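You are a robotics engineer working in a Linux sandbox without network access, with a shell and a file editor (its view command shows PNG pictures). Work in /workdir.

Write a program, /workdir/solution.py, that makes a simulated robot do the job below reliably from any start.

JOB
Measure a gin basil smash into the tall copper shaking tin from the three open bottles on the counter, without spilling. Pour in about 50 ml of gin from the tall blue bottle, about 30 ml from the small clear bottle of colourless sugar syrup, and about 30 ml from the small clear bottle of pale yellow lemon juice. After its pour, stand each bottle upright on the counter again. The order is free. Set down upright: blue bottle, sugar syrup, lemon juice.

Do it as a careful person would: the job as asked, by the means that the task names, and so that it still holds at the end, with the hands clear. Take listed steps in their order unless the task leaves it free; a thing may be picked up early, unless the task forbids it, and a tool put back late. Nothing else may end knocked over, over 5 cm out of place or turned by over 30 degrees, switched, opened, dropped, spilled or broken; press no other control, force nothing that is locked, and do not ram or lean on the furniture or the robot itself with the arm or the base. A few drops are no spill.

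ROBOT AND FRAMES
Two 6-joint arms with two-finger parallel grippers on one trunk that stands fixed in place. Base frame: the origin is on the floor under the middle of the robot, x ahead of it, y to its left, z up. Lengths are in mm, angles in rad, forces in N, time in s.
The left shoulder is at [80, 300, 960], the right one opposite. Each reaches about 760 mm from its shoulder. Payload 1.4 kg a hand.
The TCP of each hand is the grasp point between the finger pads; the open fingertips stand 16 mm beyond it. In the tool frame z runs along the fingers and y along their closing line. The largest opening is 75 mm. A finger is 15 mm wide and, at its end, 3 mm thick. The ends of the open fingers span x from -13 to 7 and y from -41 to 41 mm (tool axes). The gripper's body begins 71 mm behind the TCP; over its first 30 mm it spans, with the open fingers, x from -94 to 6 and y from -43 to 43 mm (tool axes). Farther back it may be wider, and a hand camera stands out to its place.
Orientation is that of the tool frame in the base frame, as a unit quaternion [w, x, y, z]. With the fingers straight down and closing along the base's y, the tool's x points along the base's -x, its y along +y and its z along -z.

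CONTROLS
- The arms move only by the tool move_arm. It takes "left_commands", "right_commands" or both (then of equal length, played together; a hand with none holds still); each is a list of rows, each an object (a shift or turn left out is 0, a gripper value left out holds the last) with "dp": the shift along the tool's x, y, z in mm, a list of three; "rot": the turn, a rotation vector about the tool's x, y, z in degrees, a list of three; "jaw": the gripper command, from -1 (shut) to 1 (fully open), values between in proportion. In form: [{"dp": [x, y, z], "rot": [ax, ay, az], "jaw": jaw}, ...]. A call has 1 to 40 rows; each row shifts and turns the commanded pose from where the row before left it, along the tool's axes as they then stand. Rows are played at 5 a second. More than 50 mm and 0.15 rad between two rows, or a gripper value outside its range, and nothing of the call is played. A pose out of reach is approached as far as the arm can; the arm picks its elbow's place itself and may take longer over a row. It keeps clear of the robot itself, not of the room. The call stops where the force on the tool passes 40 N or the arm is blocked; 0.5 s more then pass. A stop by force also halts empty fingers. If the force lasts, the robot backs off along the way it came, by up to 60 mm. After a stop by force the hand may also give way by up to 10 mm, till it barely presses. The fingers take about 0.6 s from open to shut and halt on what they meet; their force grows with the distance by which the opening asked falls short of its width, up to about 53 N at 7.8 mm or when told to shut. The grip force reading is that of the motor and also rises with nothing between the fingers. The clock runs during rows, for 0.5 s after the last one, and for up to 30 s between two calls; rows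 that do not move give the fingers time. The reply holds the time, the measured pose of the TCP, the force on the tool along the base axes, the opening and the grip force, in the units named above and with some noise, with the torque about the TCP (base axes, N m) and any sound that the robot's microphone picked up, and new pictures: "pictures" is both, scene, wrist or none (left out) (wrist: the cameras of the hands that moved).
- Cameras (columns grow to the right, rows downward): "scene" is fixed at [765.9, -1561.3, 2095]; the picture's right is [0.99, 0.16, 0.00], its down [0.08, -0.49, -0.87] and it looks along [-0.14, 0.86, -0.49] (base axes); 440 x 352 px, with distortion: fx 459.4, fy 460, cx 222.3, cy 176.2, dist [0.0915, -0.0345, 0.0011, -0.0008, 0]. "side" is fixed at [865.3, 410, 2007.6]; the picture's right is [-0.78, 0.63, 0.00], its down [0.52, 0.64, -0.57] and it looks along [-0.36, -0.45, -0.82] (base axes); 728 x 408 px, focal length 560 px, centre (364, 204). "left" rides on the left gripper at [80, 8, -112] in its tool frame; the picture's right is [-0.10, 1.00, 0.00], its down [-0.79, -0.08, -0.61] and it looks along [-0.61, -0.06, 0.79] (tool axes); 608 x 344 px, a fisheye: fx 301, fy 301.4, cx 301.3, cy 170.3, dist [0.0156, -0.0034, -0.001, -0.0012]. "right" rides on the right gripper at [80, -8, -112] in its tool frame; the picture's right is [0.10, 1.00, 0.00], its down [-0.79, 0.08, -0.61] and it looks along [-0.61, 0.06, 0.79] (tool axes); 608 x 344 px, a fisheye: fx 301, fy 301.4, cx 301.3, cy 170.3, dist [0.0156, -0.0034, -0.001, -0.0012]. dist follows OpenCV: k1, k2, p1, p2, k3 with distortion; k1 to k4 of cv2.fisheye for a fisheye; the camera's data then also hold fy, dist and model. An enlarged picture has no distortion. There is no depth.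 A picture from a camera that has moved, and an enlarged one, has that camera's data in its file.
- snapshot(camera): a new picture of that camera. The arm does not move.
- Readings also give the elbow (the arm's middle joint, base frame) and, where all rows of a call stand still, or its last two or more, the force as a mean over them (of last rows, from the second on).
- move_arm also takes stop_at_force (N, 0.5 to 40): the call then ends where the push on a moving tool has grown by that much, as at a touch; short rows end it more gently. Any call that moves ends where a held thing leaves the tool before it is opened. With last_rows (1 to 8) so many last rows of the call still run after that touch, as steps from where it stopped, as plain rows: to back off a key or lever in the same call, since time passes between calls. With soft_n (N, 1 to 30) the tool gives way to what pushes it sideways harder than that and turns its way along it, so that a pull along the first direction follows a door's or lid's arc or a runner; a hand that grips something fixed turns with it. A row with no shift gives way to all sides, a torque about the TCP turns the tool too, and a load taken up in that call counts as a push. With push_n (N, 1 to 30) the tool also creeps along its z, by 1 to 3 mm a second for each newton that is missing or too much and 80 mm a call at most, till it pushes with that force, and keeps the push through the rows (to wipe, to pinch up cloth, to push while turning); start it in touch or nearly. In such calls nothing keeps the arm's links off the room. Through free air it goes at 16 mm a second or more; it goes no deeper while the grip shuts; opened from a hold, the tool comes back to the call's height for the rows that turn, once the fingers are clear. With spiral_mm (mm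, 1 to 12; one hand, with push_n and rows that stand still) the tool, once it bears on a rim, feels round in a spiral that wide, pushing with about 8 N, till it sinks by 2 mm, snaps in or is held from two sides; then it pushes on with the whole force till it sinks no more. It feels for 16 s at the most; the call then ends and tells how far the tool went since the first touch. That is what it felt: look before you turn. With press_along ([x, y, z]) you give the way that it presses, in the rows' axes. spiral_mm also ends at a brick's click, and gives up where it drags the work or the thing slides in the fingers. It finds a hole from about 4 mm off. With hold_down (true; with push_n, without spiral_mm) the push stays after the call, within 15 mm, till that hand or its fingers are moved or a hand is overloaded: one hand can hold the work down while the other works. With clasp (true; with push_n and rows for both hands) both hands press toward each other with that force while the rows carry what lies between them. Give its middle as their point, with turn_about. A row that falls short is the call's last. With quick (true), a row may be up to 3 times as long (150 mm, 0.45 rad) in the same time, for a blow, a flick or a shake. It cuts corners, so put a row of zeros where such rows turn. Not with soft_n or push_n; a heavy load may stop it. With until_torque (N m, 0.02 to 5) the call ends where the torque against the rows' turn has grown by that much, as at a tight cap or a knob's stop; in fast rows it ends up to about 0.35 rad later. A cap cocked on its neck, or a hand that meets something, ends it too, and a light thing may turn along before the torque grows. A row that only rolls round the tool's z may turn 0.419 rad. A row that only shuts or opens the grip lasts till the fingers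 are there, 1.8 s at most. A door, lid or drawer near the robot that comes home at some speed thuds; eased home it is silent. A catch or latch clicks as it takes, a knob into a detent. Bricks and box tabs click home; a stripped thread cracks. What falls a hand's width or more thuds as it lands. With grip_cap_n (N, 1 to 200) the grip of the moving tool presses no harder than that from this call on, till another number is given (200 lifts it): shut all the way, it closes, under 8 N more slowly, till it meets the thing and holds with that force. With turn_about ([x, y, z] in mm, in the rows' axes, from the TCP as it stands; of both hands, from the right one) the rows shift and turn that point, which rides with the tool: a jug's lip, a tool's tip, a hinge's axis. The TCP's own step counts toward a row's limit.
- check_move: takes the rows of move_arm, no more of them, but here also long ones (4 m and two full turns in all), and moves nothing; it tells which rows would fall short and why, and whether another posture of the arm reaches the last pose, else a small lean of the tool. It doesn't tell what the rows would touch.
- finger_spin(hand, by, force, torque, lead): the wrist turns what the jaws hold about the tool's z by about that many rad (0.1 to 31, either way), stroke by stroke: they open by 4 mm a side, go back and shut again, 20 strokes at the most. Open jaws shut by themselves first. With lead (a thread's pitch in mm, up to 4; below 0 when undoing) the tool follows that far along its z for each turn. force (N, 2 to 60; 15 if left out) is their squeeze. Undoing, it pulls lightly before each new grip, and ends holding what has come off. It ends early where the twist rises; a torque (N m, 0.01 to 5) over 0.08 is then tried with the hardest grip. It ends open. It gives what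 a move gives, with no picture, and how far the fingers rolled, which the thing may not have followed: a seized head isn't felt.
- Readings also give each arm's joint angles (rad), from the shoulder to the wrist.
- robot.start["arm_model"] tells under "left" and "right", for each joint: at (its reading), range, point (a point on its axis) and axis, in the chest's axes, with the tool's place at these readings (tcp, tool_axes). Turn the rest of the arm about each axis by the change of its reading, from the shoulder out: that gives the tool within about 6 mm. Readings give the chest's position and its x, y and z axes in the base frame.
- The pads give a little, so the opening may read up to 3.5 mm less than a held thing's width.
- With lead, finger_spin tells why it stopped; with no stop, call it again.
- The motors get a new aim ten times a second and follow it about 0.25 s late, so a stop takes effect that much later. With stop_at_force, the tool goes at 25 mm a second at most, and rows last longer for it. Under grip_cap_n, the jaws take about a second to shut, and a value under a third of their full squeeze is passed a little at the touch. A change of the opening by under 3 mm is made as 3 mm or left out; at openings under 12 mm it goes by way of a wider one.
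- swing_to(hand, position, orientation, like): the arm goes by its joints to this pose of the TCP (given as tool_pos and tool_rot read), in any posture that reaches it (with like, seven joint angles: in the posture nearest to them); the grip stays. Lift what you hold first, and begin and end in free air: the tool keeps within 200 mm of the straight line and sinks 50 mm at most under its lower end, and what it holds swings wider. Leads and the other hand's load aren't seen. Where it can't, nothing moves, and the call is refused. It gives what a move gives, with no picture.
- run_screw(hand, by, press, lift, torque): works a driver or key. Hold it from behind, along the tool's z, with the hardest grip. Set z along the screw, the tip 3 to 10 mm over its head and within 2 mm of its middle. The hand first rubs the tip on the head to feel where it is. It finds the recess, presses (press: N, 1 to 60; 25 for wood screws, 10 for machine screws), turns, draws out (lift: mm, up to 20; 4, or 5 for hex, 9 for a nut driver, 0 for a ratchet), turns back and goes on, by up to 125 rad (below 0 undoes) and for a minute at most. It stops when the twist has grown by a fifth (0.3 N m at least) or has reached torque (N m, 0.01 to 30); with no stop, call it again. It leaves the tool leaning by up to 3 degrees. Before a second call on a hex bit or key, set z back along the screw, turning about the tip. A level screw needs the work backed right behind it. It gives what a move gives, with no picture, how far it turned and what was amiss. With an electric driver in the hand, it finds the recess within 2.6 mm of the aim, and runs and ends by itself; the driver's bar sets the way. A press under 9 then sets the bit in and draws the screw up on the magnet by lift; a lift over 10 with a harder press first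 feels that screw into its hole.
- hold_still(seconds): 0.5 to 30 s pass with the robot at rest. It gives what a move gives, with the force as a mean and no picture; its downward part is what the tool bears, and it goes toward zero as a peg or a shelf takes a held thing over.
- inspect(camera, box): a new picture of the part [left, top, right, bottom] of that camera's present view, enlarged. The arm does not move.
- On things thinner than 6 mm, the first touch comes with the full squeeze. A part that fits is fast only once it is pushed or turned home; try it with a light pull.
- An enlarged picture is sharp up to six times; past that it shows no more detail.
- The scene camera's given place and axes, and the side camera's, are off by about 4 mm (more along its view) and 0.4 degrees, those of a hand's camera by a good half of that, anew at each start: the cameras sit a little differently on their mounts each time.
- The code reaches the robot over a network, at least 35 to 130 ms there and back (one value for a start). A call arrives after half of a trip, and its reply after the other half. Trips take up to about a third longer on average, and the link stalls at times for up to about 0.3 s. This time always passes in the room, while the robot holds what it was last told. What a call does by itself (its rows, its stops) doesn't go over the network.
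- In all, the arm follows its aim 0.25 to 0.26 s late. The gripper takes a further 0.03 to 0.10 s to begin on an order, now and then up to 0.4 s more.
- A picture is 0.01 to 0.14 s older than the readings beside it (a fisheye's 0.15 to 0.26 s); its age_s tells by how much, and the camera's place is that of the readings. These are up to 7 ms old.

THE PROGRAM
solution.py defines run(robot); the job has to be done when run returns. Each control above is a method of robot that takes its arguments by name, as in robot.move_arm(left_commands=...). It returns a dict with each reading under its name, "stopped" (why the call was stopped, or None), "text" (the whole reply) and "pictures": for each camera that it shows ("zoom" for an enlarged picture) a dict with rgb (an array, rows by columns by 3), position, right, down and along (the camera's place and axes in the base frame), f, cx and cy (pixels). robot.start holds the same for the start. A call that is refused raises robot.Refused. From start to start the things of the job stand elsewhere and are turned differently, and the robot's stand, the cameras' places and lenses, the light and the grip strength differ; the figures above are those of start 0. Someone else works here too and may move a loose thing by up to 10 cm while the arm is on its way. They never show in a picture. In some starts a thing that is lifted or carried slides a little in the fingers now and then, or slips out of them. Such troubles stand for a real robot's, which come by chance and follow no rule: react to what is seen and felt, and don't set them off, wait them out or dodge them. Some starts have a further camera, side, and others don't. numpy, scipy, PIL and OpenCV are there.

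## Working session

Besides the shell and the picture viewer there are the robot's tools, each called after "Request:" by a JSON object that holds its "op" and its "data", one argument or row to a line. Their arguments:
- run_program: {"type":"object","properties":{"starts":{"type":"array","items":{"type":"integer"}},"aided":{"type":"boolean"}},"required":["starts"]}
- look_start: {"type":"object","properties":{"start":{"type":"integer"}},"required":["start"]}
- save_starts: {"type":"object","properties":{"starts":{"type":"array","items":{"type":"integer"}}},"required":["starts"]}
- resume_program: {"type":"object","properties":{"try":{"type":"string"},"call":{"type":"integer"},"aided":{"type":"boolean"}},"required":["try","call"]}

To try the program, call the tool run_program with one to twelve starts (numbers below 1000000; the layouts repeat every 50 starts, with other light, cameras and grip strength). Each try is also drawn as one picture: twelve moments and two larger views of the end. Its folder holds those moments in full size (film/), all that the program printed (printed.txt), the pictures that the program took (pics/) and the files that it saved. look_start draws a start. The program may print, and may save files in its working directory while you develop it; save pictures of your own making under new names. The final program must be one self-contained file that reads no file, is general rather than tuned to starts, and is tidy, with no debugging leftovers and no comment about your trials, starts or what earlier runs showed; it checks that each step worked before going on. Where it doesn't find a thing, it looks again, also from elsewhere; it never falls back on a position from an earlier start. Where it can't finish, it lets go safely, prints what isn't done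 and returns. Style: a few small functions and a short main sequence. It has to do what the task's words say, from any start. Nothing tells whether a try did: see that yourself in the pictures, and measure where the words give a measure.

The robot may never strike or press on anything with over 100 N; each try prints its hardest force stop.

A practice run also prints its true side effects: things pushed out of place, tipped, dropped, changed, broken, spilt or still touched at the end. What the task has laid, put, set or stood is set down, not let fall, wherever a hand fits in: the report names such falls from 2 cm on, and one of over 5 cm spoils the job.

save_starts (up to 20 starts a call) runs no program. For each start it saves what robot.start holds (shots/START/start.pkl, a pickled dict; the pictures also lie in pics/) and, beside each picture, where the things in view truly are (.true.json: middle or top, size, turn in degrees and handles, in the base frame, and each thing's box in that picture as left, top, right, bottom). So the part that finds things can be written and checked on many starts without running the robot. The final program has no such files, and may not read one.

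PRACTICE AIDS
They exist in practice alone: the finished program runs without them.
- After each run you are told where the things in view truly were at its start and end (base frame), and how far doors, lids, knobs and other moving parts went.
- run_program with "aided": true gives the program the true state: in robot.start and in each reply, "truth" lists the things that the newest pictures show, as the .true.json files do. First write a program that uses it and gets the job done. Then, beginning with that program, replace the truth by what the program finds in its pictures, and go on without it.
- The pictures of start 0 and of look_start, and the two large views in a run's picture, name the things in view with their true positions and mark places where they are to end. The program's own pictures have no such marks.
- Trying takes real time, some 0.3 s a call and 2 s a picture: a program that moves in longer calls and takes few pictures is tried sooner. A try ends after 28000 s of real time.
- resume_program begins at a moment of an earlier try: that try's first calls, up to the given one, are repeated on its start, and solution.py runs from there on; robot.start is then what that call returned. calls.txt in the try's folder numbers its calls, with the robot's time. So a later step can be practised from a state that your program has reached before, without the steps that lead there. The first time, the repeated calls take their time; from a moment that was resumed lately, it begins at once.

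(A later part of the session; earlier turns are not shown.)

```bash
cd /workdir; ls; ls src; cat mk.sh; cat dev.sh; wc -l src/*; cat src/a_geo.py src/b_plan.py
```

```text
__pycache__
cal.pkl
dev.py
dev.sh
ev.pkl
fake.py
grid.py
lay.py
lib.py
mk.sh
mont.py
pics
reg.pkl
runs
shots
solution.py
src
src_v1
start0
t1.py
t2.py
t3.py
t4.py
t5.py
t6.py
t7.py
t8.py
t_plan.py
tab.py
tt.py
v
a_geo.py
b_plan.py
d_cam.py
e_fit.py
f_belief.py
f_find.py
g_hand.py
g_level.py
h_steps.py
x_cal.py
x_collect.py
x_dev.py
x_main.py
x_pour.py
x_probe.py
x_t.py
cd /workdir/src; cat $(for n in "$@"; do echo $n.py; done) > ../solution.py
cd /workdir; sh mk.sh a_geo b_plan c_hand d_cam e_fit f_find g_level h_steps x_dev
  143 src/a_geo.py
  140 src/b_plan.py
   37 src/d_cam.py
  103 src/e_fit.py
   45 src/f_belief.py
  104 src/f_find.py
  118 src/g_hand.py
   45 src/g_level.py
  185 src/h_steps.py
   33 src/x_cal.py
   18 src/x_collect.py
   22 src/x_dev.py
   24 src/x_main.py
   74 src/x_pour.py
   49 src/x_probe.py
   22 src/x_t.py
 1162 total
import contextlib

import cv2
import numpy as np
from numpy.linalg import inv, norm
from scipy.sparse.csgraph import shortest_path
from scipy.spatial.transform import Rotation

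UP = np.array([0.0, 0.0, 1.0])
COUNTER = 940.0                      # height of the counter top
CLUTTER = 150.0                      # height of the glassware at the back of the counter
SHOULDER = {"left": np.array([60.0, 300.0, 960.0]), "right": np.array([60.0, -300.0, 960.0])}

# Outlines as (radius, height), in mm.
SHAPE = {"gin": np.array([(27.5, 0), (32.5, 5), (32.5, 139), (14.6, 217), (13, 281)]),
         "syrup": np.array([(24.5, 0), (29, 5), (29, 84.5), (14.4, 142), (13.1, 197)]),
         "lemon": np.array([(24.5, 0), (29, 5), (29, 102.5), (14.3, 145), (13.4, 197)]),
         "tin": np.array([(29, 0), (31, 3), (38.4, 110), (43.2, 175)])}
BORE = {"gin": (29.7, 7.7), "syrup": (26.5, 7.7), "lemon": (26.5, 7.7)}     # the liquid's radius, and the height of its floor
MASS = {"gin": 0.6, "syrup": 0.33, "lemon": 0.33}
DOSE = {"gin": 50.0, "syrup": 30.0, "lemon": 30.0}

# The arm: link lengths, the wrist's centre in the tool frame, joint limits and give (rad per N m).
UPPER, FORE, FORE_BEND, WRIST_LINK = 264.0, 252.2, 0.240, 74.0
WRIST = np.array([-44.0, 0.0, -166.4])
LOW = np.radians([-140, -78, 27, -74, 8, -112])
HIGH = np.radians([140, 112, 170, 84, 172, 112])
GIVE = 1 / np.array([80.0, 80.0, 70.0, 10.0, 10.0, 10.0])


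class Trouble(Exception):
    """A step did not work."""


# ---------------------------------------------------------------- poses and kinematics

def unit(v):
    return v / norm(v, axis=-1, keepdims=True)


def dot(a, b):
    return np.sum(a * b, axis=-1)


def vec(*parts):
    return np.stack(np.broadcast_arrays(*parts), axis=-1).astype(float)


def heading(angle):
    return vec(np.cos(angle), np.sin(angle), 0)


def bearing(v):
    return np.arctan2(v[..., 1], v[..., 0])


def combinations(*values):
    return [a.ravel() for a in np.meshgrid(*values)]


def pose(shift=(0, 0, 0), turn=(0, 0, 0)):
    """4 x 4 poses from shifts and rotation vectors."""
    shift, turn = np.broadcast_arrays(np.asarray(shift, float), np.asarray(turn, float))
    T = np.zeros(shift.shape[:-1] + (4, 4))
    T[..., :3, :3] = Rotation.from_rotvec(turn.reshape(-1, 3).copy()).as_matrix().reshape(shift.shape + (3,))
    T[..., :3, 3], T[..., 3, 3] = shift, 1
    return T


def turn_of(T):
    return Rotation.from_matrix(T[..., :3, :3].reshape(-1, 3, 3)).as_rotvec().reshape(T.shape[:-2] + (3,))


def carry(T, points):
    """Points (n x 3) of the frames T in the frame that T is given in."""
    return points @ np.swapaxes(T[..., :3, :3], -1, -2) + T[..., None, :3, 3]


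def strides(poses):
    """The length of each step between poses, as a share of the longest row that the arm takes."""
    steps = inv(poses[:-1]) @ poses[1:]
    return np.maximum(norm(steps[:, :3, 3], axis=1) / 50, norm(turn_of(steps), axis=1) / 0.15)


def between(A, B, n):
    """n evenly spaced poses after A, up to B."""
    s = np.linspace(0, 1, n + 1)[1:, None]
    T = A[..., None, :, :] @ pose(turn=s * turn_of(inv(A) @ B)[..., None, :])
    T[..., :3, 3] = (1 - s) * A[..., None, :3, 3] + s * B[..., None, :3, 3]
    return T


def joints_for(side, T):
    """Joint angles, elbow up, for tool poses; the arm is stretched toward those out of reach."""
    w = carry(T, WRIST[None])[..., 0, :] - SHOULDER[side]
    out, z = heading(bearing(w)), T[..., :3, 2]
    left = np.cross(UP, out)
    link = unit(z - left * dot(z, left)[..., None])
    axis = np.cross(left, link)
    p = w - WRIST_LINK * link - 20 * out
    far, rise = np.clip(norm(p, axis=-1), 50, UPPER + FORE - 1), np.arctan2(p[..., 2], dot(p, out))
    upper = rise + np.arccos((UPPER ** 2 + far ** 2 - FORE ** 2) / (2 * UPPER * far))
    fore = rise - np.arccos((FORE ** 2 + far ** 2 - UPPER ** 2) / (2 * FORE * far)) - FORE_BEND
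    return vec(bearing(w), np.pi / 2 - upper, upper - fore, fore - np.arctan2(link[..., 2], dot(link, out)),
               np.arccos(dot(z, left)), np.arctan2(-dot(T[..., :3, 1], axis), dot(T[..., :3, 0], axis)))


def arm_at(side, q):
    """The tool's pose, and a point and the axis of each joint, at joint angles q."""
    out = heading(q[..., 0])
    left = np.cross(UP, out)
    def sloping(a):
        return np.cos(a)[..., None] * out - np.sin(a)[..., None] * UP
    slope = q[..., 1] + q[..., 2] - np.pi / 2
    top = SHOULDER[side] + 20 * out
    elbow = top + UPPER * sloping(q[..., 1] - np.pi / 2)
    end, link = elbow + FORE * sloping(slope - FORE_BEND), sloping(slope + q[..., 3])
    wrist, axis = end + WRIST_LINK * link, np.cross(left, link)
    z = np.sin(q[..., 4, None]) * link + np.cos(q[..., 4, None]) * left
    T = pose(wrist)
    T[..., :3, :3] = np.stack([axis, np.cross(z, axis), z], axis=-1)
    T = T @ pose(turn=vec(0, 0, q[..., 5])) @ pose(-WRIST)
    points = np.stack([top - 20 * out, top, elbow, end, wrist, wrist], axis=-2)
    return T, points, np.stack([UP + 0 * out, left, left, left, axis, z], axis=-2)


def tool_at(side, q):
    return arm_at(side, q)[0]


def sag(side, q):
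    """How far each joint gives under one kilogram between the fingers."""
    T, points, axes = arm_at(side, q)
    lever = (T[..., None, :3, 3] - points) / 1000
    return GIVE * dot(axes, np.cross(lever, -9.81 * UP))


def paced(side, stops, most=100):
    """Rows of joint angles that pass through the stops at an even, moderate speed."""
    fine = np.concatenate([np.linspace(a, b, 10) for a, b in zip(stops, stops[1:])])
    way = np.r_[0, np.cumsum(strides(tool_at(side, fine)))]
    marks = np.linspace(0, way[-1], min(int(2.2 * way[-1]) + 2, most) + 1)[1:]
    return np.column_stack([np.interp(marks, way, joint) for joint in fine.T])


# ---------------------------------------------------------------- planning

def grip_pose(height, pitch, ahead=3):
    """A bottle's frame (origin at its foot, z up its axis, x away from the hand) in the tool frame."""
    return pose(turn=[0, -np.radians(90 + pitch), 0]) @ pose([-ahead, 0, -height])


# The best grips come first; the later ones reach farther.
GRIPS = {"gin": [grip_pose(57, 23), grip_pose(68, 17)],
         "syrup": [grip_pose(56, 23), grip_pose(68, 17)],
         "lemon": [grip_pose(56, 23), grip_pose(68, 17), grip_pose(89, 7, 9)]}
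LOOKING = grip_pose(78, 23)          # like a grip, but farther from the counter
MARGIN = 8.0                         # the least room that a plan has to leave
SPOTS = vec(*combinations([450, 530], np.arange(-320, 301, 77)), COUNTER)        # where bottles may be stood


def standing(place, yaw, grip):
    """The tool's pose that holds a bottle upright at place."""
    return pose(place, vec(0, 0, yaw)) @ inv(grip)


def tilted(name, grip, lip, yaw, toward, tilt):
    """The tool's pose that tilts a bottle toward a bearing, with the middle of its mouth at lip."""
    return pose(lip, np.cross(UP, heading(toward)) * np.asarray(tilt)[..., None]) @ standing(-SHAPE[name][-1, 1] * UP, yaw, grip)


def gauging(upright):
    """Two poses that lean a held bottle toward the camera and to either side, to show its level."""
    return [upright @ pose(turn=[0, -0.22, 0]) @ pose(WRIST, angle * UP) @ pose(-WRIST) for angle in (-0.3, 0.3)]


def lookouts(side, shift=0.0):
    """Two poses from which a hand's camera sees the counter; the hand rests at the last."""
    sign = np.sign(SHOULDER[side][1])
    return [standing(vec(x, sign * y, COUNTER + z), sign * yaw, grip_pose(68, pitch))
            for x, y, z, yaw, pitch in [(237, 206 + shift, 175, -0.5, 45), (285, 362 + shift, 100, -0.6, 38)]]


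def balls_round(name=None, grip=None):
    """Spheres (x, y, z, radius) in the tool frame round the hand and its camera, and round the bottle that it holds."""
    half = 37.5 if name is None else SHAPE[name][2, 0]
    finger = [(-3, 0, 8, 8), (-10, 0, -15, 15), (-20, 3, -42, 21), (-10, 9, -72, 21), (-45, 9, -72, 21), (-79, 6, -73, 18)]
    body = [(-44, 0, -88, 30), (-44, 0, -125, 33), (-44, 0, -166, 38), (30, 0, -112, 12), (55, 0, -112, 14), (80, 0, -112, 17)]
    balls = np.array([(x, s * (y + half), z, r) for x, y, z, r in finger for s in (-1, 1)] + body)
    if name is None:
        return balls
    heights = np.linspace(half - 8, SHAPE[name][-1, 1] - 8, 7)
    return np.r_[balls, np.c_[carry(grip, vec(0, 0, heights)), np.interp(heights, *SHAPE[name].T[::-1]) + 2]]


def within_limits(q):
    return np.all((q > LOW) & (q < HIGH), axis=-1)


def clearance(side, q, balls, places, back=np.inf):
    """Least distance of arm, hand and load from the counter, the things at places and any glassware beyond x = back."""
    T, links, _ = arm_at(side, q)
    arm = np.array([(0, 0, 0, 1, 0, 0), (0, 0, 0.25, 0.75, 0, 0), (0, 0, 0.5, 0.5, 0, 0), (0, 0, 0.75, 0.25, 0, 0)]) @ links
    x, y, z = np.moveaxis(np.concatenate([carry(T, balls[:, :3]), arm], axis=-2) - COUNTER * UP, -1, 0)
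    free = np.minimum(z, np.hypot(np.maximum(back - x, 0), np.maximum(z - CLUTTER, 0))) + 20
    for name, place in places.items():
        shape, away = SHAPE[name], np.hypot(x - place[0], y - place[1])
        columns = [shape[-1]] if name == "tin" else [shape[2] + [0, 15], [shape[2:4, 0].mean(), shape[3, 1] - 10], shape[4]]
        for radius, top in columns:
            free = np.minimum(free, np.hypot(np.maximum(away - radius, 0), np.maximum(z - top, 0)))
    return np.where(within_limits(q), (free - np.r_[balls[:, 3], 48, 40, 40, 40]).min(axis=-1), -100.0)


def without(places, name):
    return {k: v for k, v in places.items() if k != name}


def plan_reach(side, name, places, grip, twist=0.0, above=0.0):
    """The room that the open hand has on its way to a bottle's place, and the direction from which it best comes."""
    swerve = np.radians(np.arange(-55, 56, 5))
    yaw = bearing(places[name] - SHOULDER[side]) + swerve
    line = places[name] - heading(yaw)[:, None] * np.array([[0], [0], [25], [50], [75], [100]]) + above * UP * np.eye(6, 1)
    room = clearance(side, joints_for(side, standing(line, yaw[:, None], grip)), balls_round(), without(places, name)).min(axis=-1)
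    best = np.argmax(np.minimum(room, 25) - 12 * (swerve - twist) ** 2)
    return room[best], yaw[best]


def plan_pour(side, name, places, grip):
    """The room that the best way of pouring into the tin has, that way as (lip, yaw, toward), and the upright pose before it."""
    tin = places["tin"]
    swerve, way, rise, aside = combinations(np.radians(np.arange(-45, 46, 9)), np.radians([-105, -90, -78, 78, 90, 105]),
                                            [45, 55, 65, 75, 82, 90], [0, 9, 18])
    cost = 0.2 * rise + 0.02 * aside ** 2 + 20 * np.abs(np.cos(way)) + 3 * swerve ** 2
    yaw = bearing(tin - SHOULDER[side]) + swerve
    lip = tin + (175 + rise[:, None]) * UP - 16 * heading(yaw + way) - aside[:, None] * heading(yaw)
    arc = np.stack([tilted(name, grip, lip, yaw, yaw + way, np.radians(tilt)) for tilt in (70, 84, 96)], axis=1)
    able = within_limits(joints_for(side, arc)).all(axis=1) | (cost == cost.min())
    cost, lip, yaw, way, rise, arc = (a[able] for a in (cost, lip, yaw, way, rise, arc))
    out = bearing(arc[:, 1, :3, 3] - SHOULDER[side])
    ready = standing(SHOULDER[side] + 420 * heading(out) + (110 + rise[:, None]) * UP, out + 0.35 * np.sign(yaw - out), grip)
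    path = np.concatenate([np.stack([*gauging(ready), pose(-30 * UP) @ ready], axis=1), between(ready, arc[:, 0], 5), arc[:, 1:]], axis=1)
    room = clearance(side, joints_for(side, path), balls_round(name, grip), without(places, name), tin[0] + 50).min(axis=-1)
    best = np.argmax(np.minimum(room, 16) + 3 * np.minimum(room, MARGIN + 2) - cost)
    return room[best], (lip[best], yaw[best], yaw[best] + way[best]), ready[best]


def plan_route(side, start, end, balls, places, grip):
    """Joint angles to pass through from start to end, by way of upright poses in front of the shoulder."""
    radius, yaw, lift = combinations([250, 340, 440], np.radians(np.arange(-50, 51, 20)), [60, 215])
    spots = SHOULDER[side] * [1, 1, 0] + radius[:, None] * heading(yaw) + (COUNTER + lift[:, None]) * UP
    stops = np.concatenate([[start, end], joints_for(side, standing(spots, yaw, grip))])
    a, b = np.triu_indices(len(stops), 1)
    room = clearance(side, np.linspace(stops[a], stops[b], 9), balls, places, 600)
    cost = np.zeros((len(stops), len(stops)))
    cost[a, b] = 80 + 200 * norm(stops[a] - stops[b], axis=1) + (np.maximum(45 - room, 0) ** 2).sum(axis=0)
    previous = shortest_path(cost, directed=False, indices=1, return_predecessors=True)[1]
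    route = [0]
    while route[-1] != 1:
        route.append(previous[route[-1]])
    return stops[route]


def prospect(name, places):
    """How well a bottle can be poured from its place, or else be brought to a better one; and by which hand and grip."""
    ways = [(side, k) for side in SHOULDER for k in range(len(GRIPS[name]))]
    reach, pour = (np.array([min(plan(side, name, places, GRIPS[name][k])[0], 25) for side, k in ways]) for plan in (plan_reach, plan_pour))
    rank, both = np.array([k for _, k in ways]), np.minimum(reach, pour)
    merit = np.where(both > MARGIN, both - 30 * rank, reach + min(pour.max() - 15, 0) - 50 - 5 * rank)
    side, k = ways[merit.argmax()]
    return merit.max(), side, GRIPS[name][k]


def choose_spot(side, name, places, grip, waiting, twist):
    """Where and from which direction to stand a held bottle, so that the waiting ones can still be poured."""
    choices = []
    for spot in [places[name], *SPOTS]:
        after = {**places, name: spot}
        room, yaw = plan_reach(side, name, after, grip, -twist, above=45)
        room = min(room, *(norm(spot - place) - 85 for place in without(places, name).values()))
        merit = sum(prospect(other, after)[0] for other in waiting) if room > MARGIN else -1000
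        choices.append((merit + 2 * min(room, 25) - 0.02 * norm(spot - places[name]), yaw, tuple(spot)))
    _, yaw, spot = max(choices)
    return np.array(spot), yaw
```

```bash
cd /workdir; cat src/d_cam.py src/e_fit.py src/f_belief.py src/g_hand.py
```

```text
# ---------------------------------------------------------------- seeing

def view_of(picture):
    """A picture's camera pose: x to the picture's right, y down, z along the view."""
    T = pose(picture["position"])
    T[:3, :3] = np.column_stack([picture["right"], picture["down"], picture["along"]])
    return T


def project(picture, points):
    """Pixels of points in the base frame; the small lens terms beyond the first are left out."""
    p = (points - picture["position"]) @ view_of(picture)[:3, :3]
    off = np.maximum(np.hypot(p[..., 0], p[..., 1]), 1e-6)
    r = np.arctan2(off, p[..., 2]) if picture.get("model") == "fisheye" else off / np.maximum(p[..., 2], 1)
    r = r * (1 + picture.get("dist", [0])[0] * np.minimum(r, 1.5) ** 2)
    return p[..., :2] * (picture["f"] * r / off)[..., None] + [picture["cx"], picture["cy"]]


def carried(picture, T):
    """The picture with its camera moved by T."""
    T = T @ view_of(picture)
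    return dict(picture, right=T[:3, 0], down=T[:3, 1], along=T[:3, 2], position=T[:3, 3])


def box_in(picture, points):
    """The part of a picture that holds the points."""
    pixels, size = project(picture, points), picture["rgb"].shape[1::-1]
    low, high = np.clip(pixels.min(axis=0), 0, size).astype(int), np.clip(pixels.max(axis=0), 0, size).astype(int)
    if min(high - low) < 10:
        raise Trouble("the place is out of the camera's view")
    return low.tolist() + high.tolist()


def box_round(T, radius, low, high):
    return carry(T, vec(*combinations([-radius, radius], [-radius, radius], [low, (low + high) / 2, high])))


def circle(radius, height, angles):
    return vec(radius * np.cos(angles), radius * np.sin(angles), height)


def arc(ring, eye, middle, count, width=1.0):
    """Points and directions along a ring (radius, height), round an angle from the side that faces each eye (n x 3)."""
    angles = bearing(eye)[:, None] + middle + np.linspace(-width, width, count)
    return np.array([circle(*ring, angles), heading(angles + np.pi / 2)])


def flanks(shape, eye, heights):
    """Points and directions on the two sides of a round shape's outline, as each eye (n x 3) sees it."""
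    h = np.tile(heights, 2)
    r, slope = np.interp(h, *shape.T[::-1]), (np.interp(h + 2, *shape.T[::-1]) - np.interp(h - 2, *shape.T[::-1])) / 4
    grazing = np.arccos(np.clip((r + slope * (eye[:, 2:] - h)) / norm(eye[:, :2], axis=1)[:, None], -1, 1))
    angles = bearing(eye)[:, None] + np.repeat([1, -1], len(heights)) * grazing
    return np.array([circle(r, h, angles), circle(slope, 1, angles)])


def outline(name, eye):
    """The edges of a whole thing."""
    shape = SHAPE[name]
    return np.concatenate([flanks(shape, eye, np.linspace(8, shape[-1, 1] - 4, 20)), arc(shape[0], eye, 0, 8),
                           arc(shape[-1], eye, np.pi * (eye[:, 2:] > shape[-1, 1]), 6, 0.7), arc(BORE.get(name, shape[-1]), eye, 0, 8)], axis=2)


def close_outline(name, eye):
    """The edges of a bottle's lower part, from close by: the floor of its liquid, and its wall's two faces."""
    shape, heights = SHAPE[name], np.linspace(12, 115, 30)
    return np.concatenate([arc(BORE[name], eye, 0, 40), arc(BORE[name], eye, np.pi, 20), flanks(shape, eye, heights),
                           flanks(shape - [shape[2, 0] - BORE[name][0], 0], eye, heights - 1)], axis=2)


def edge_maps(picture, length):
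    """How clearly each pixel lies on a straight edge of that length, for each of 16 directions."""
    image = np.log(picture["rgb"].astype(np.float32) + 25) @ np.float32([[0.33, 0.5, 0.25], [0.33, -0.5, 0.25], [0.33, 0, -0.5]])
    image = cv2.GaussianBlur(image, (0, 0), 0.5 + length / 14)
    gx, gy = cv2.Sobel(image, -1, 1, 0), cv2.Sobel(image, -1, 0, 1)
    power = cv2.transform(gx ** 2 + gy ** 2, np.ones((1, 3)))
    scale = np.sqrt(cv2.GaussianBlur(power, (0, 0), 1.5) + 2 * np.median(power) + 1e-4)[..., None]
    gx, gy = gx / scale, gy / scale
    u, v = np.meshgrid(*[np.arange(-int(2 * length), int(2 * length) + 1)] * 2)
    maps = []
    for a in np.arange(16) * np.pi / 16:
        c, s = float(np.cos(a)), float(np.sin(a))
        kernel = np.exp(-((u * c + v * s) / length) ** 2 / 2 - (v * c - u * s) ** 2)
        maps.append(np.sqrt(cv2.transform(cv2.filter2D(gy * c - gx * s, -1, kernel / kernel.sum()) ** 2, np.ones((1, 3)))))
    return np.array(maps)


def widen(maps, reach):
    """The maps with each edge spread over reach pixels, less what any direction would score there."""
    disc = cv2.getStructuringElement(cv2.MORPH_ELLIPSE, (2 * int(reach) + 1,) * 2)
    maps = np.array([cv2.dilate(m, disc) for m in maps])
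    maps -= np.sort(maps[::2], axis=0)[3:5].mean(axis=0)
    maps[:, [0, -1]] = maps[:, :, [0, -1]] = 0
    return maps


def trace(picture, name, T, edges=outline):
    """The column, row and direction in a picture of points on the edges of a thing at the poses T."""
    points, directions = edges(name, carry(inv(T), np.array([picture["position"]]))[:, 0])
    pixels = project(picture, carry(T, points))
    return np.dstack([pixels, bearing(project(picture, carry(T, points + directions)) - pixels)])


def edge_values(maps, marks):
    u, v, turn = np.moveaxis(np.rint(marks * np.float32([1, 1, len(maps) / np.pi])).astype(np.int32), -1, 0)
    return maps[turn % len(maps), np.clip(v, 0, maps.shape[1] - 1), np.clip(u, 0, maps.shape[2] - 1)]


def fit(maps, zoom, draw, size):
    """Search for the errors x, in standard deviations, at which the edges that draw(x) gives fit the maps best.
    Gives x, how well they fit, and the weight (inverse covariance) of what the picture says about x."""
    def linear(x, basis):
        marks = draw(x + 0.01 * np.r_[np.zeros((1, size)), basis])
        slopes = marks[1:] - marks[0]
        slopes[..., 2] = np.sin(slopes[..., 2])
        return np.float32(marks[0]), np.float32(100 * slopes), 100 * dot(slopes, heading(marks[0, :, 2] + np.pi / 2)) / zoom
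    across = linear(np.zeros(size), np.eye(size))[2]
    powers, basis = np.linalg.eigh(across @ across.T / across.shape[1])
    basis, rng = basis.T[powers > 0.002], np.random.default_rng(0)
    tries = np.r_[np.zeros((1, len(basis))), rng.normal(0, 1.2, (20000, len(basis)))]
    for reach in (2.5, 1.6, 1.0, 0.7, 0.45, 0.3, 0.15, 0.07, 0.03):
        marks, slopes, across = linear(tries[0] @ basis, basis)
        values = edge_values(widen(maps, reach * zoom), marks + np.tensordot(np.float32(tries - tries[0]), slopes, 1))
        order = np.argsort(0.003 * dot(tries, tries) - values.mean(axis=1))[:int(20 + 100 * reach)]
        spread = inv(across @ across.T / across.shape[1] / (0.4 * reach + 0.03) ** 2 + 3 * np.eye(len(basis)))
        tries = np.r_[tries[order], tries[rng.choice(order, 3000)] + rng.multivariate_normal(np.zeros(len(basis)), spread, 3000)]
    shown = basis.T @ across * np.clip(values[order[0]] / 0.4, 0, 1) / (0.2 + 0.2 / zoom)
    return tries[0] @ basis, values[order[0]].mean(), shown @ shown.T / shown.shape[1]


def nudge(T, x, shift, turn):
    """The motions that shift along and turn about the axes of T, by x times these mm and degrees."""
    return T @ pose(x[..., :3] * shift, np.radians(x[..., 3:6] * turn)) @ inv(T)


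def zoom_at(picture, place):
    """Pixels to the mm at a place."""
    return picture["f"] / norm(place + 80 * UP - picture["position"])


# ---------------------------------------------------------------- knowing where things are

class Belief:
    """A Kalman filter over the errors of the arms' joint readings and the places of the things."""

    PARTS = {"left": np.arange(6), "right": np.arange(6, 12), **{name: np.arange(2) + 12 + 2 * k for k, name in enumerate(SHAPE)}}

    def __init__(self):
        self.mean = np.zeros(20)
        self.spread = np.diag(np.r_[np.radians(2 * [0.6, 0.7, 0.7, 2.5, 2.0, 2.5]), np.zeros(8)] ** 2)

    def __getitem__(self, part):
        return self.mean[self.PARTS[part]]

    def places(self):
        return {name: np.r_[self[name], COUNTER] for name in SHAPE}

    def set_places(self, places, doubt, shared=0.0):
        """Start afresh with these things; each place is off by about doubt, and all together by shared."""
        part = np.concatenate([self.PARTS[name] for name in places])
        self.mean[part] = np.concatenate([place[:2] for place in places.values()])
        self.spread[part] = self.spread[:, part] = 0
        self.spread[np.ix_(part, part)] = doubt ** 2 * np.eye(len(part)) + shared ** 2 * np.tile(np.eye(2), (len(places),) * 2)

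    def placed(self, picture):
        """A hand's picture, given in its tool frame, in the base frame."""
        return carried(picture, tool_at(picture["side"], picture["angles"] + self[picture["side"]]))

    def sight(self, picture, names, least, edges=outline):
        """Learn from a hand's picture of standing things; tells whether they were seen."""
        powers, axes = np.linalg.eigh(self.spread)
        root = axes * np.sqrt(np.maximum(powers, 0))
        def draw(x):
            states = self.mean + x[:, 6:] @ root.T
            tool = tool_at(picture["side"], picture["angles"] + states[:, self.PARTS[picture["side"]]]) @ nudge(view_of(picture), x, 1, 0.25)
            return np.hstack([trace(picture, name, inv(tool) @ pose(vec(*states[:, self.PARTS[name]].T, COUNTER)), edges) for name in names])
        zoom = zoom_at(self.placed(picture), self.places()[names[0]])
        x, score, weight = fit(edge_maps(picture, np.clip(3.5 * zoom, 3, 9)), zoom, draw, 26)
        self.last = score, norm(x)  # dev
        if score > least:
            left = inv(np.eye(26) + weight)
            self.mean, self.spread = self.mean + root @ (left @ weight @ x)[6:], root @ left[6:, 6:] @ root.T
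        return score > least


# ---------------------------------------------------------------- moving a hand

class Hand:
    """One arm. It is told true joint angles; its commands allow for the readings' errors, for sag and for friction."""

    def __init__(self, robot, side, belief):
        self.robot, self.side, self.belief, self.reply = robot, side, belief, robot.start
        self.lens = carried(robot.start["pictures"][side], inv(self.reading()))
        self.held, self.grip, self.load = None, None, 0.0       # the bottle, its frame in the tool frame, and the mass borne
        self.resume()

    def reading(self):
        w, x, y, z = self.reply[self.side + "_tool_rot"]
        return pose(self.reply[self.side + "_tool_pos"], Rotation.from_quat([x, y, z, w]).as_rotvec())

    def angles(self):
        return joints_for(self.side, self.reading())

    def measured(self):
        return tool_at(self.side, self.angles() + self.belief[self.side])

    def goal(self):
        return tool_at(self.side, self.aim + self.belief[self.side])

    def holds(self):
        return self.held is not None and abs(self.reply[self.side + "_finger_gap"] + 4 - 2 * SHAPE[self.held][2, 0]) < 7

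    def resume(self):
        """Take the pose at which the arm has come to rest as its aim."""
        self.aim, self.trim, self.command = self.angles(), np.zeros(6), self.reading()
        self.load *= self.holds()
        with contextlib.suppress(self.robot.Refused):
            self.swing_to(self.aim)

    def check(self):
        note(self.reply)  # dev
        why = self.reply["stopped"] or ("out of reach" in self.reply["text"] and "the arm fell short")
        if why:
            self.reply = self.robot.hold_still(seconds=1)
            self.resume()
            raise Trouble(why)

    def swing_to(self, aim):
        command = tool_at(self.side, aim - self.load * sag(self.side, aim))
        self.reply = self.robot.swing_to(hand=self.side, position=command[:3, 3].tolist(), like=self.reply[self.side + "_joint angles"],
                                         orientation=np.roll(Rotation.from_matrix(command[:3, :3]).as_quat(), 1).tolist())
        self.aim, self.trim, self.command = aim, np.zeros(6), command

    def swing(self, T):
        """Go to a pose nearby, by the joints."""
        q = joints_for(self.side, T)
        try:
            self.swing_to(q - self.belief[self.side])
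        except self.robot.Refused:
            note(dict(text='', stopped='swing refused'))  # dev
            self.follow(paced(self.side, [self.aim + self.belief[self.side], q]))
        self.check()

    def play(self, commands, jaw=None):
        poses = np.concatenate([[self.command], commands])
        poses = np.concatenate([poses[:1], *(between(A, B, int(1.02 * s) + 1) for A, B, s in zip(poses, commands, strides(poses)))])
        rows = [{"dp": step[:3, 3].tolist(), "rot": np.degrees(turn_of(step)).tolist()} for step in inv(poses[:-1]) @ poses[1:]]
        if jaw is not None:
            rows[0]["jaw"] = jaw
        if len(rows) > 40 and self.held: print('   LONG', len(rows), len(commands))  # dev
        for first in range(0, len(rows), 40):
            self.reply = self.robot.move_arm(**{self.side + "_commands": rows[first:first + 40]})
            self.check()
        self.command = commands[-1]

    def follow(self, q, loads=None, trim=0.0):
        """One row for each set of joint angles and its load, while the trim changes evenly to its new value."""
        loads = np.full(len(q), self.load) if loads is None else loads
        aims = q - self.belief[self.side]
        trims = np.linspace(self.trim, trim + np.zeros(6), len(q) + 1)[1:]
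        self.aim, self.load, self.trim = aims[-1], loads[-1], trims[-1]
        self.play(tool_at(self.side, aims - loads[:, None] * sag(self.side, aims) + trims))

    def go(self, T, rows, trim=0.0):
        """Move in a straight line."""
        self.follow(joints_for(self.side, between(self.goal(), T, rows)), trim=trim)

    def settle(self):
        """Press on against the joints' friction till the tool is at its goal."""
        for _ in range(3):
            if norm((self.measured() - self.goal())[:3, 3]) > 1.5:
                self.go(self.goal(), 2, np.clip(self.trim + self.aim - self.angles(), -0.06, 0.06))

    def set_jaw(self, jaw):
        self.play(np.array([self.command] * 4), jaw)

    def travel(self, end, lower=False):
        """Move round the things to a pose, in one call. A gripped bottle is first lifted, and with lower it is set down at the end."""
        side, start, mass = self.side, self.goal(), MASS.get(self.held, 0.0)
        rise, descent = np.zeros((2, 0, 6))
        if mass > self.load:
            rise = joints_for(side, between(start, pose(50 * UP - 15 * heading(bearing(start[:3, 2]))) @ start, 8))
        if lower:
            descent = joints_for(side, between(pose(45 * UP) @ end, end, 12))
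            end = pose(45 * UP) @ end
        stops = plan_route(side, rise[-1] if len(rise) else self.aim + self.belief[side], joints_for(side, end), balls_round(self.held, self.grip),
                           without(self.belief.places(), self.held), GRIPS[self.held or "syrup"][0])
        route = paced(side, stops, 40 - len(rise) - len(descent) if mass else 80)
        shares = np.r_[np.linspace(0, 1, len(rise) + 1)[1:], np.ones(len(route)), np.linspace(1, 0, len(descent) + 1)[1:]]
        self.follow(np.concatenate([rise, route, descent]), mass * shares)

    def look(self, points=None, wait=0.5):
        """A picture from this hand's camera, in the tool frame; it is enlarged to the points if they are given."""
        self.reply = self.robot.hold_still(seconds=wait)
        if points is None:
            reply = self.robot.snapshot(camera=self.side)
        else:
            reply = self.robot.inspect(camera=self.side, box=box_in(carried(self.lens, self.measured()), points))
        note(reply)  # dev
        picture = reply["pictures"][self.side if points is None else "zoom"]
        return dict(carried(picture, inv(self.reading())), side=self.side, angles=self.angles())
```

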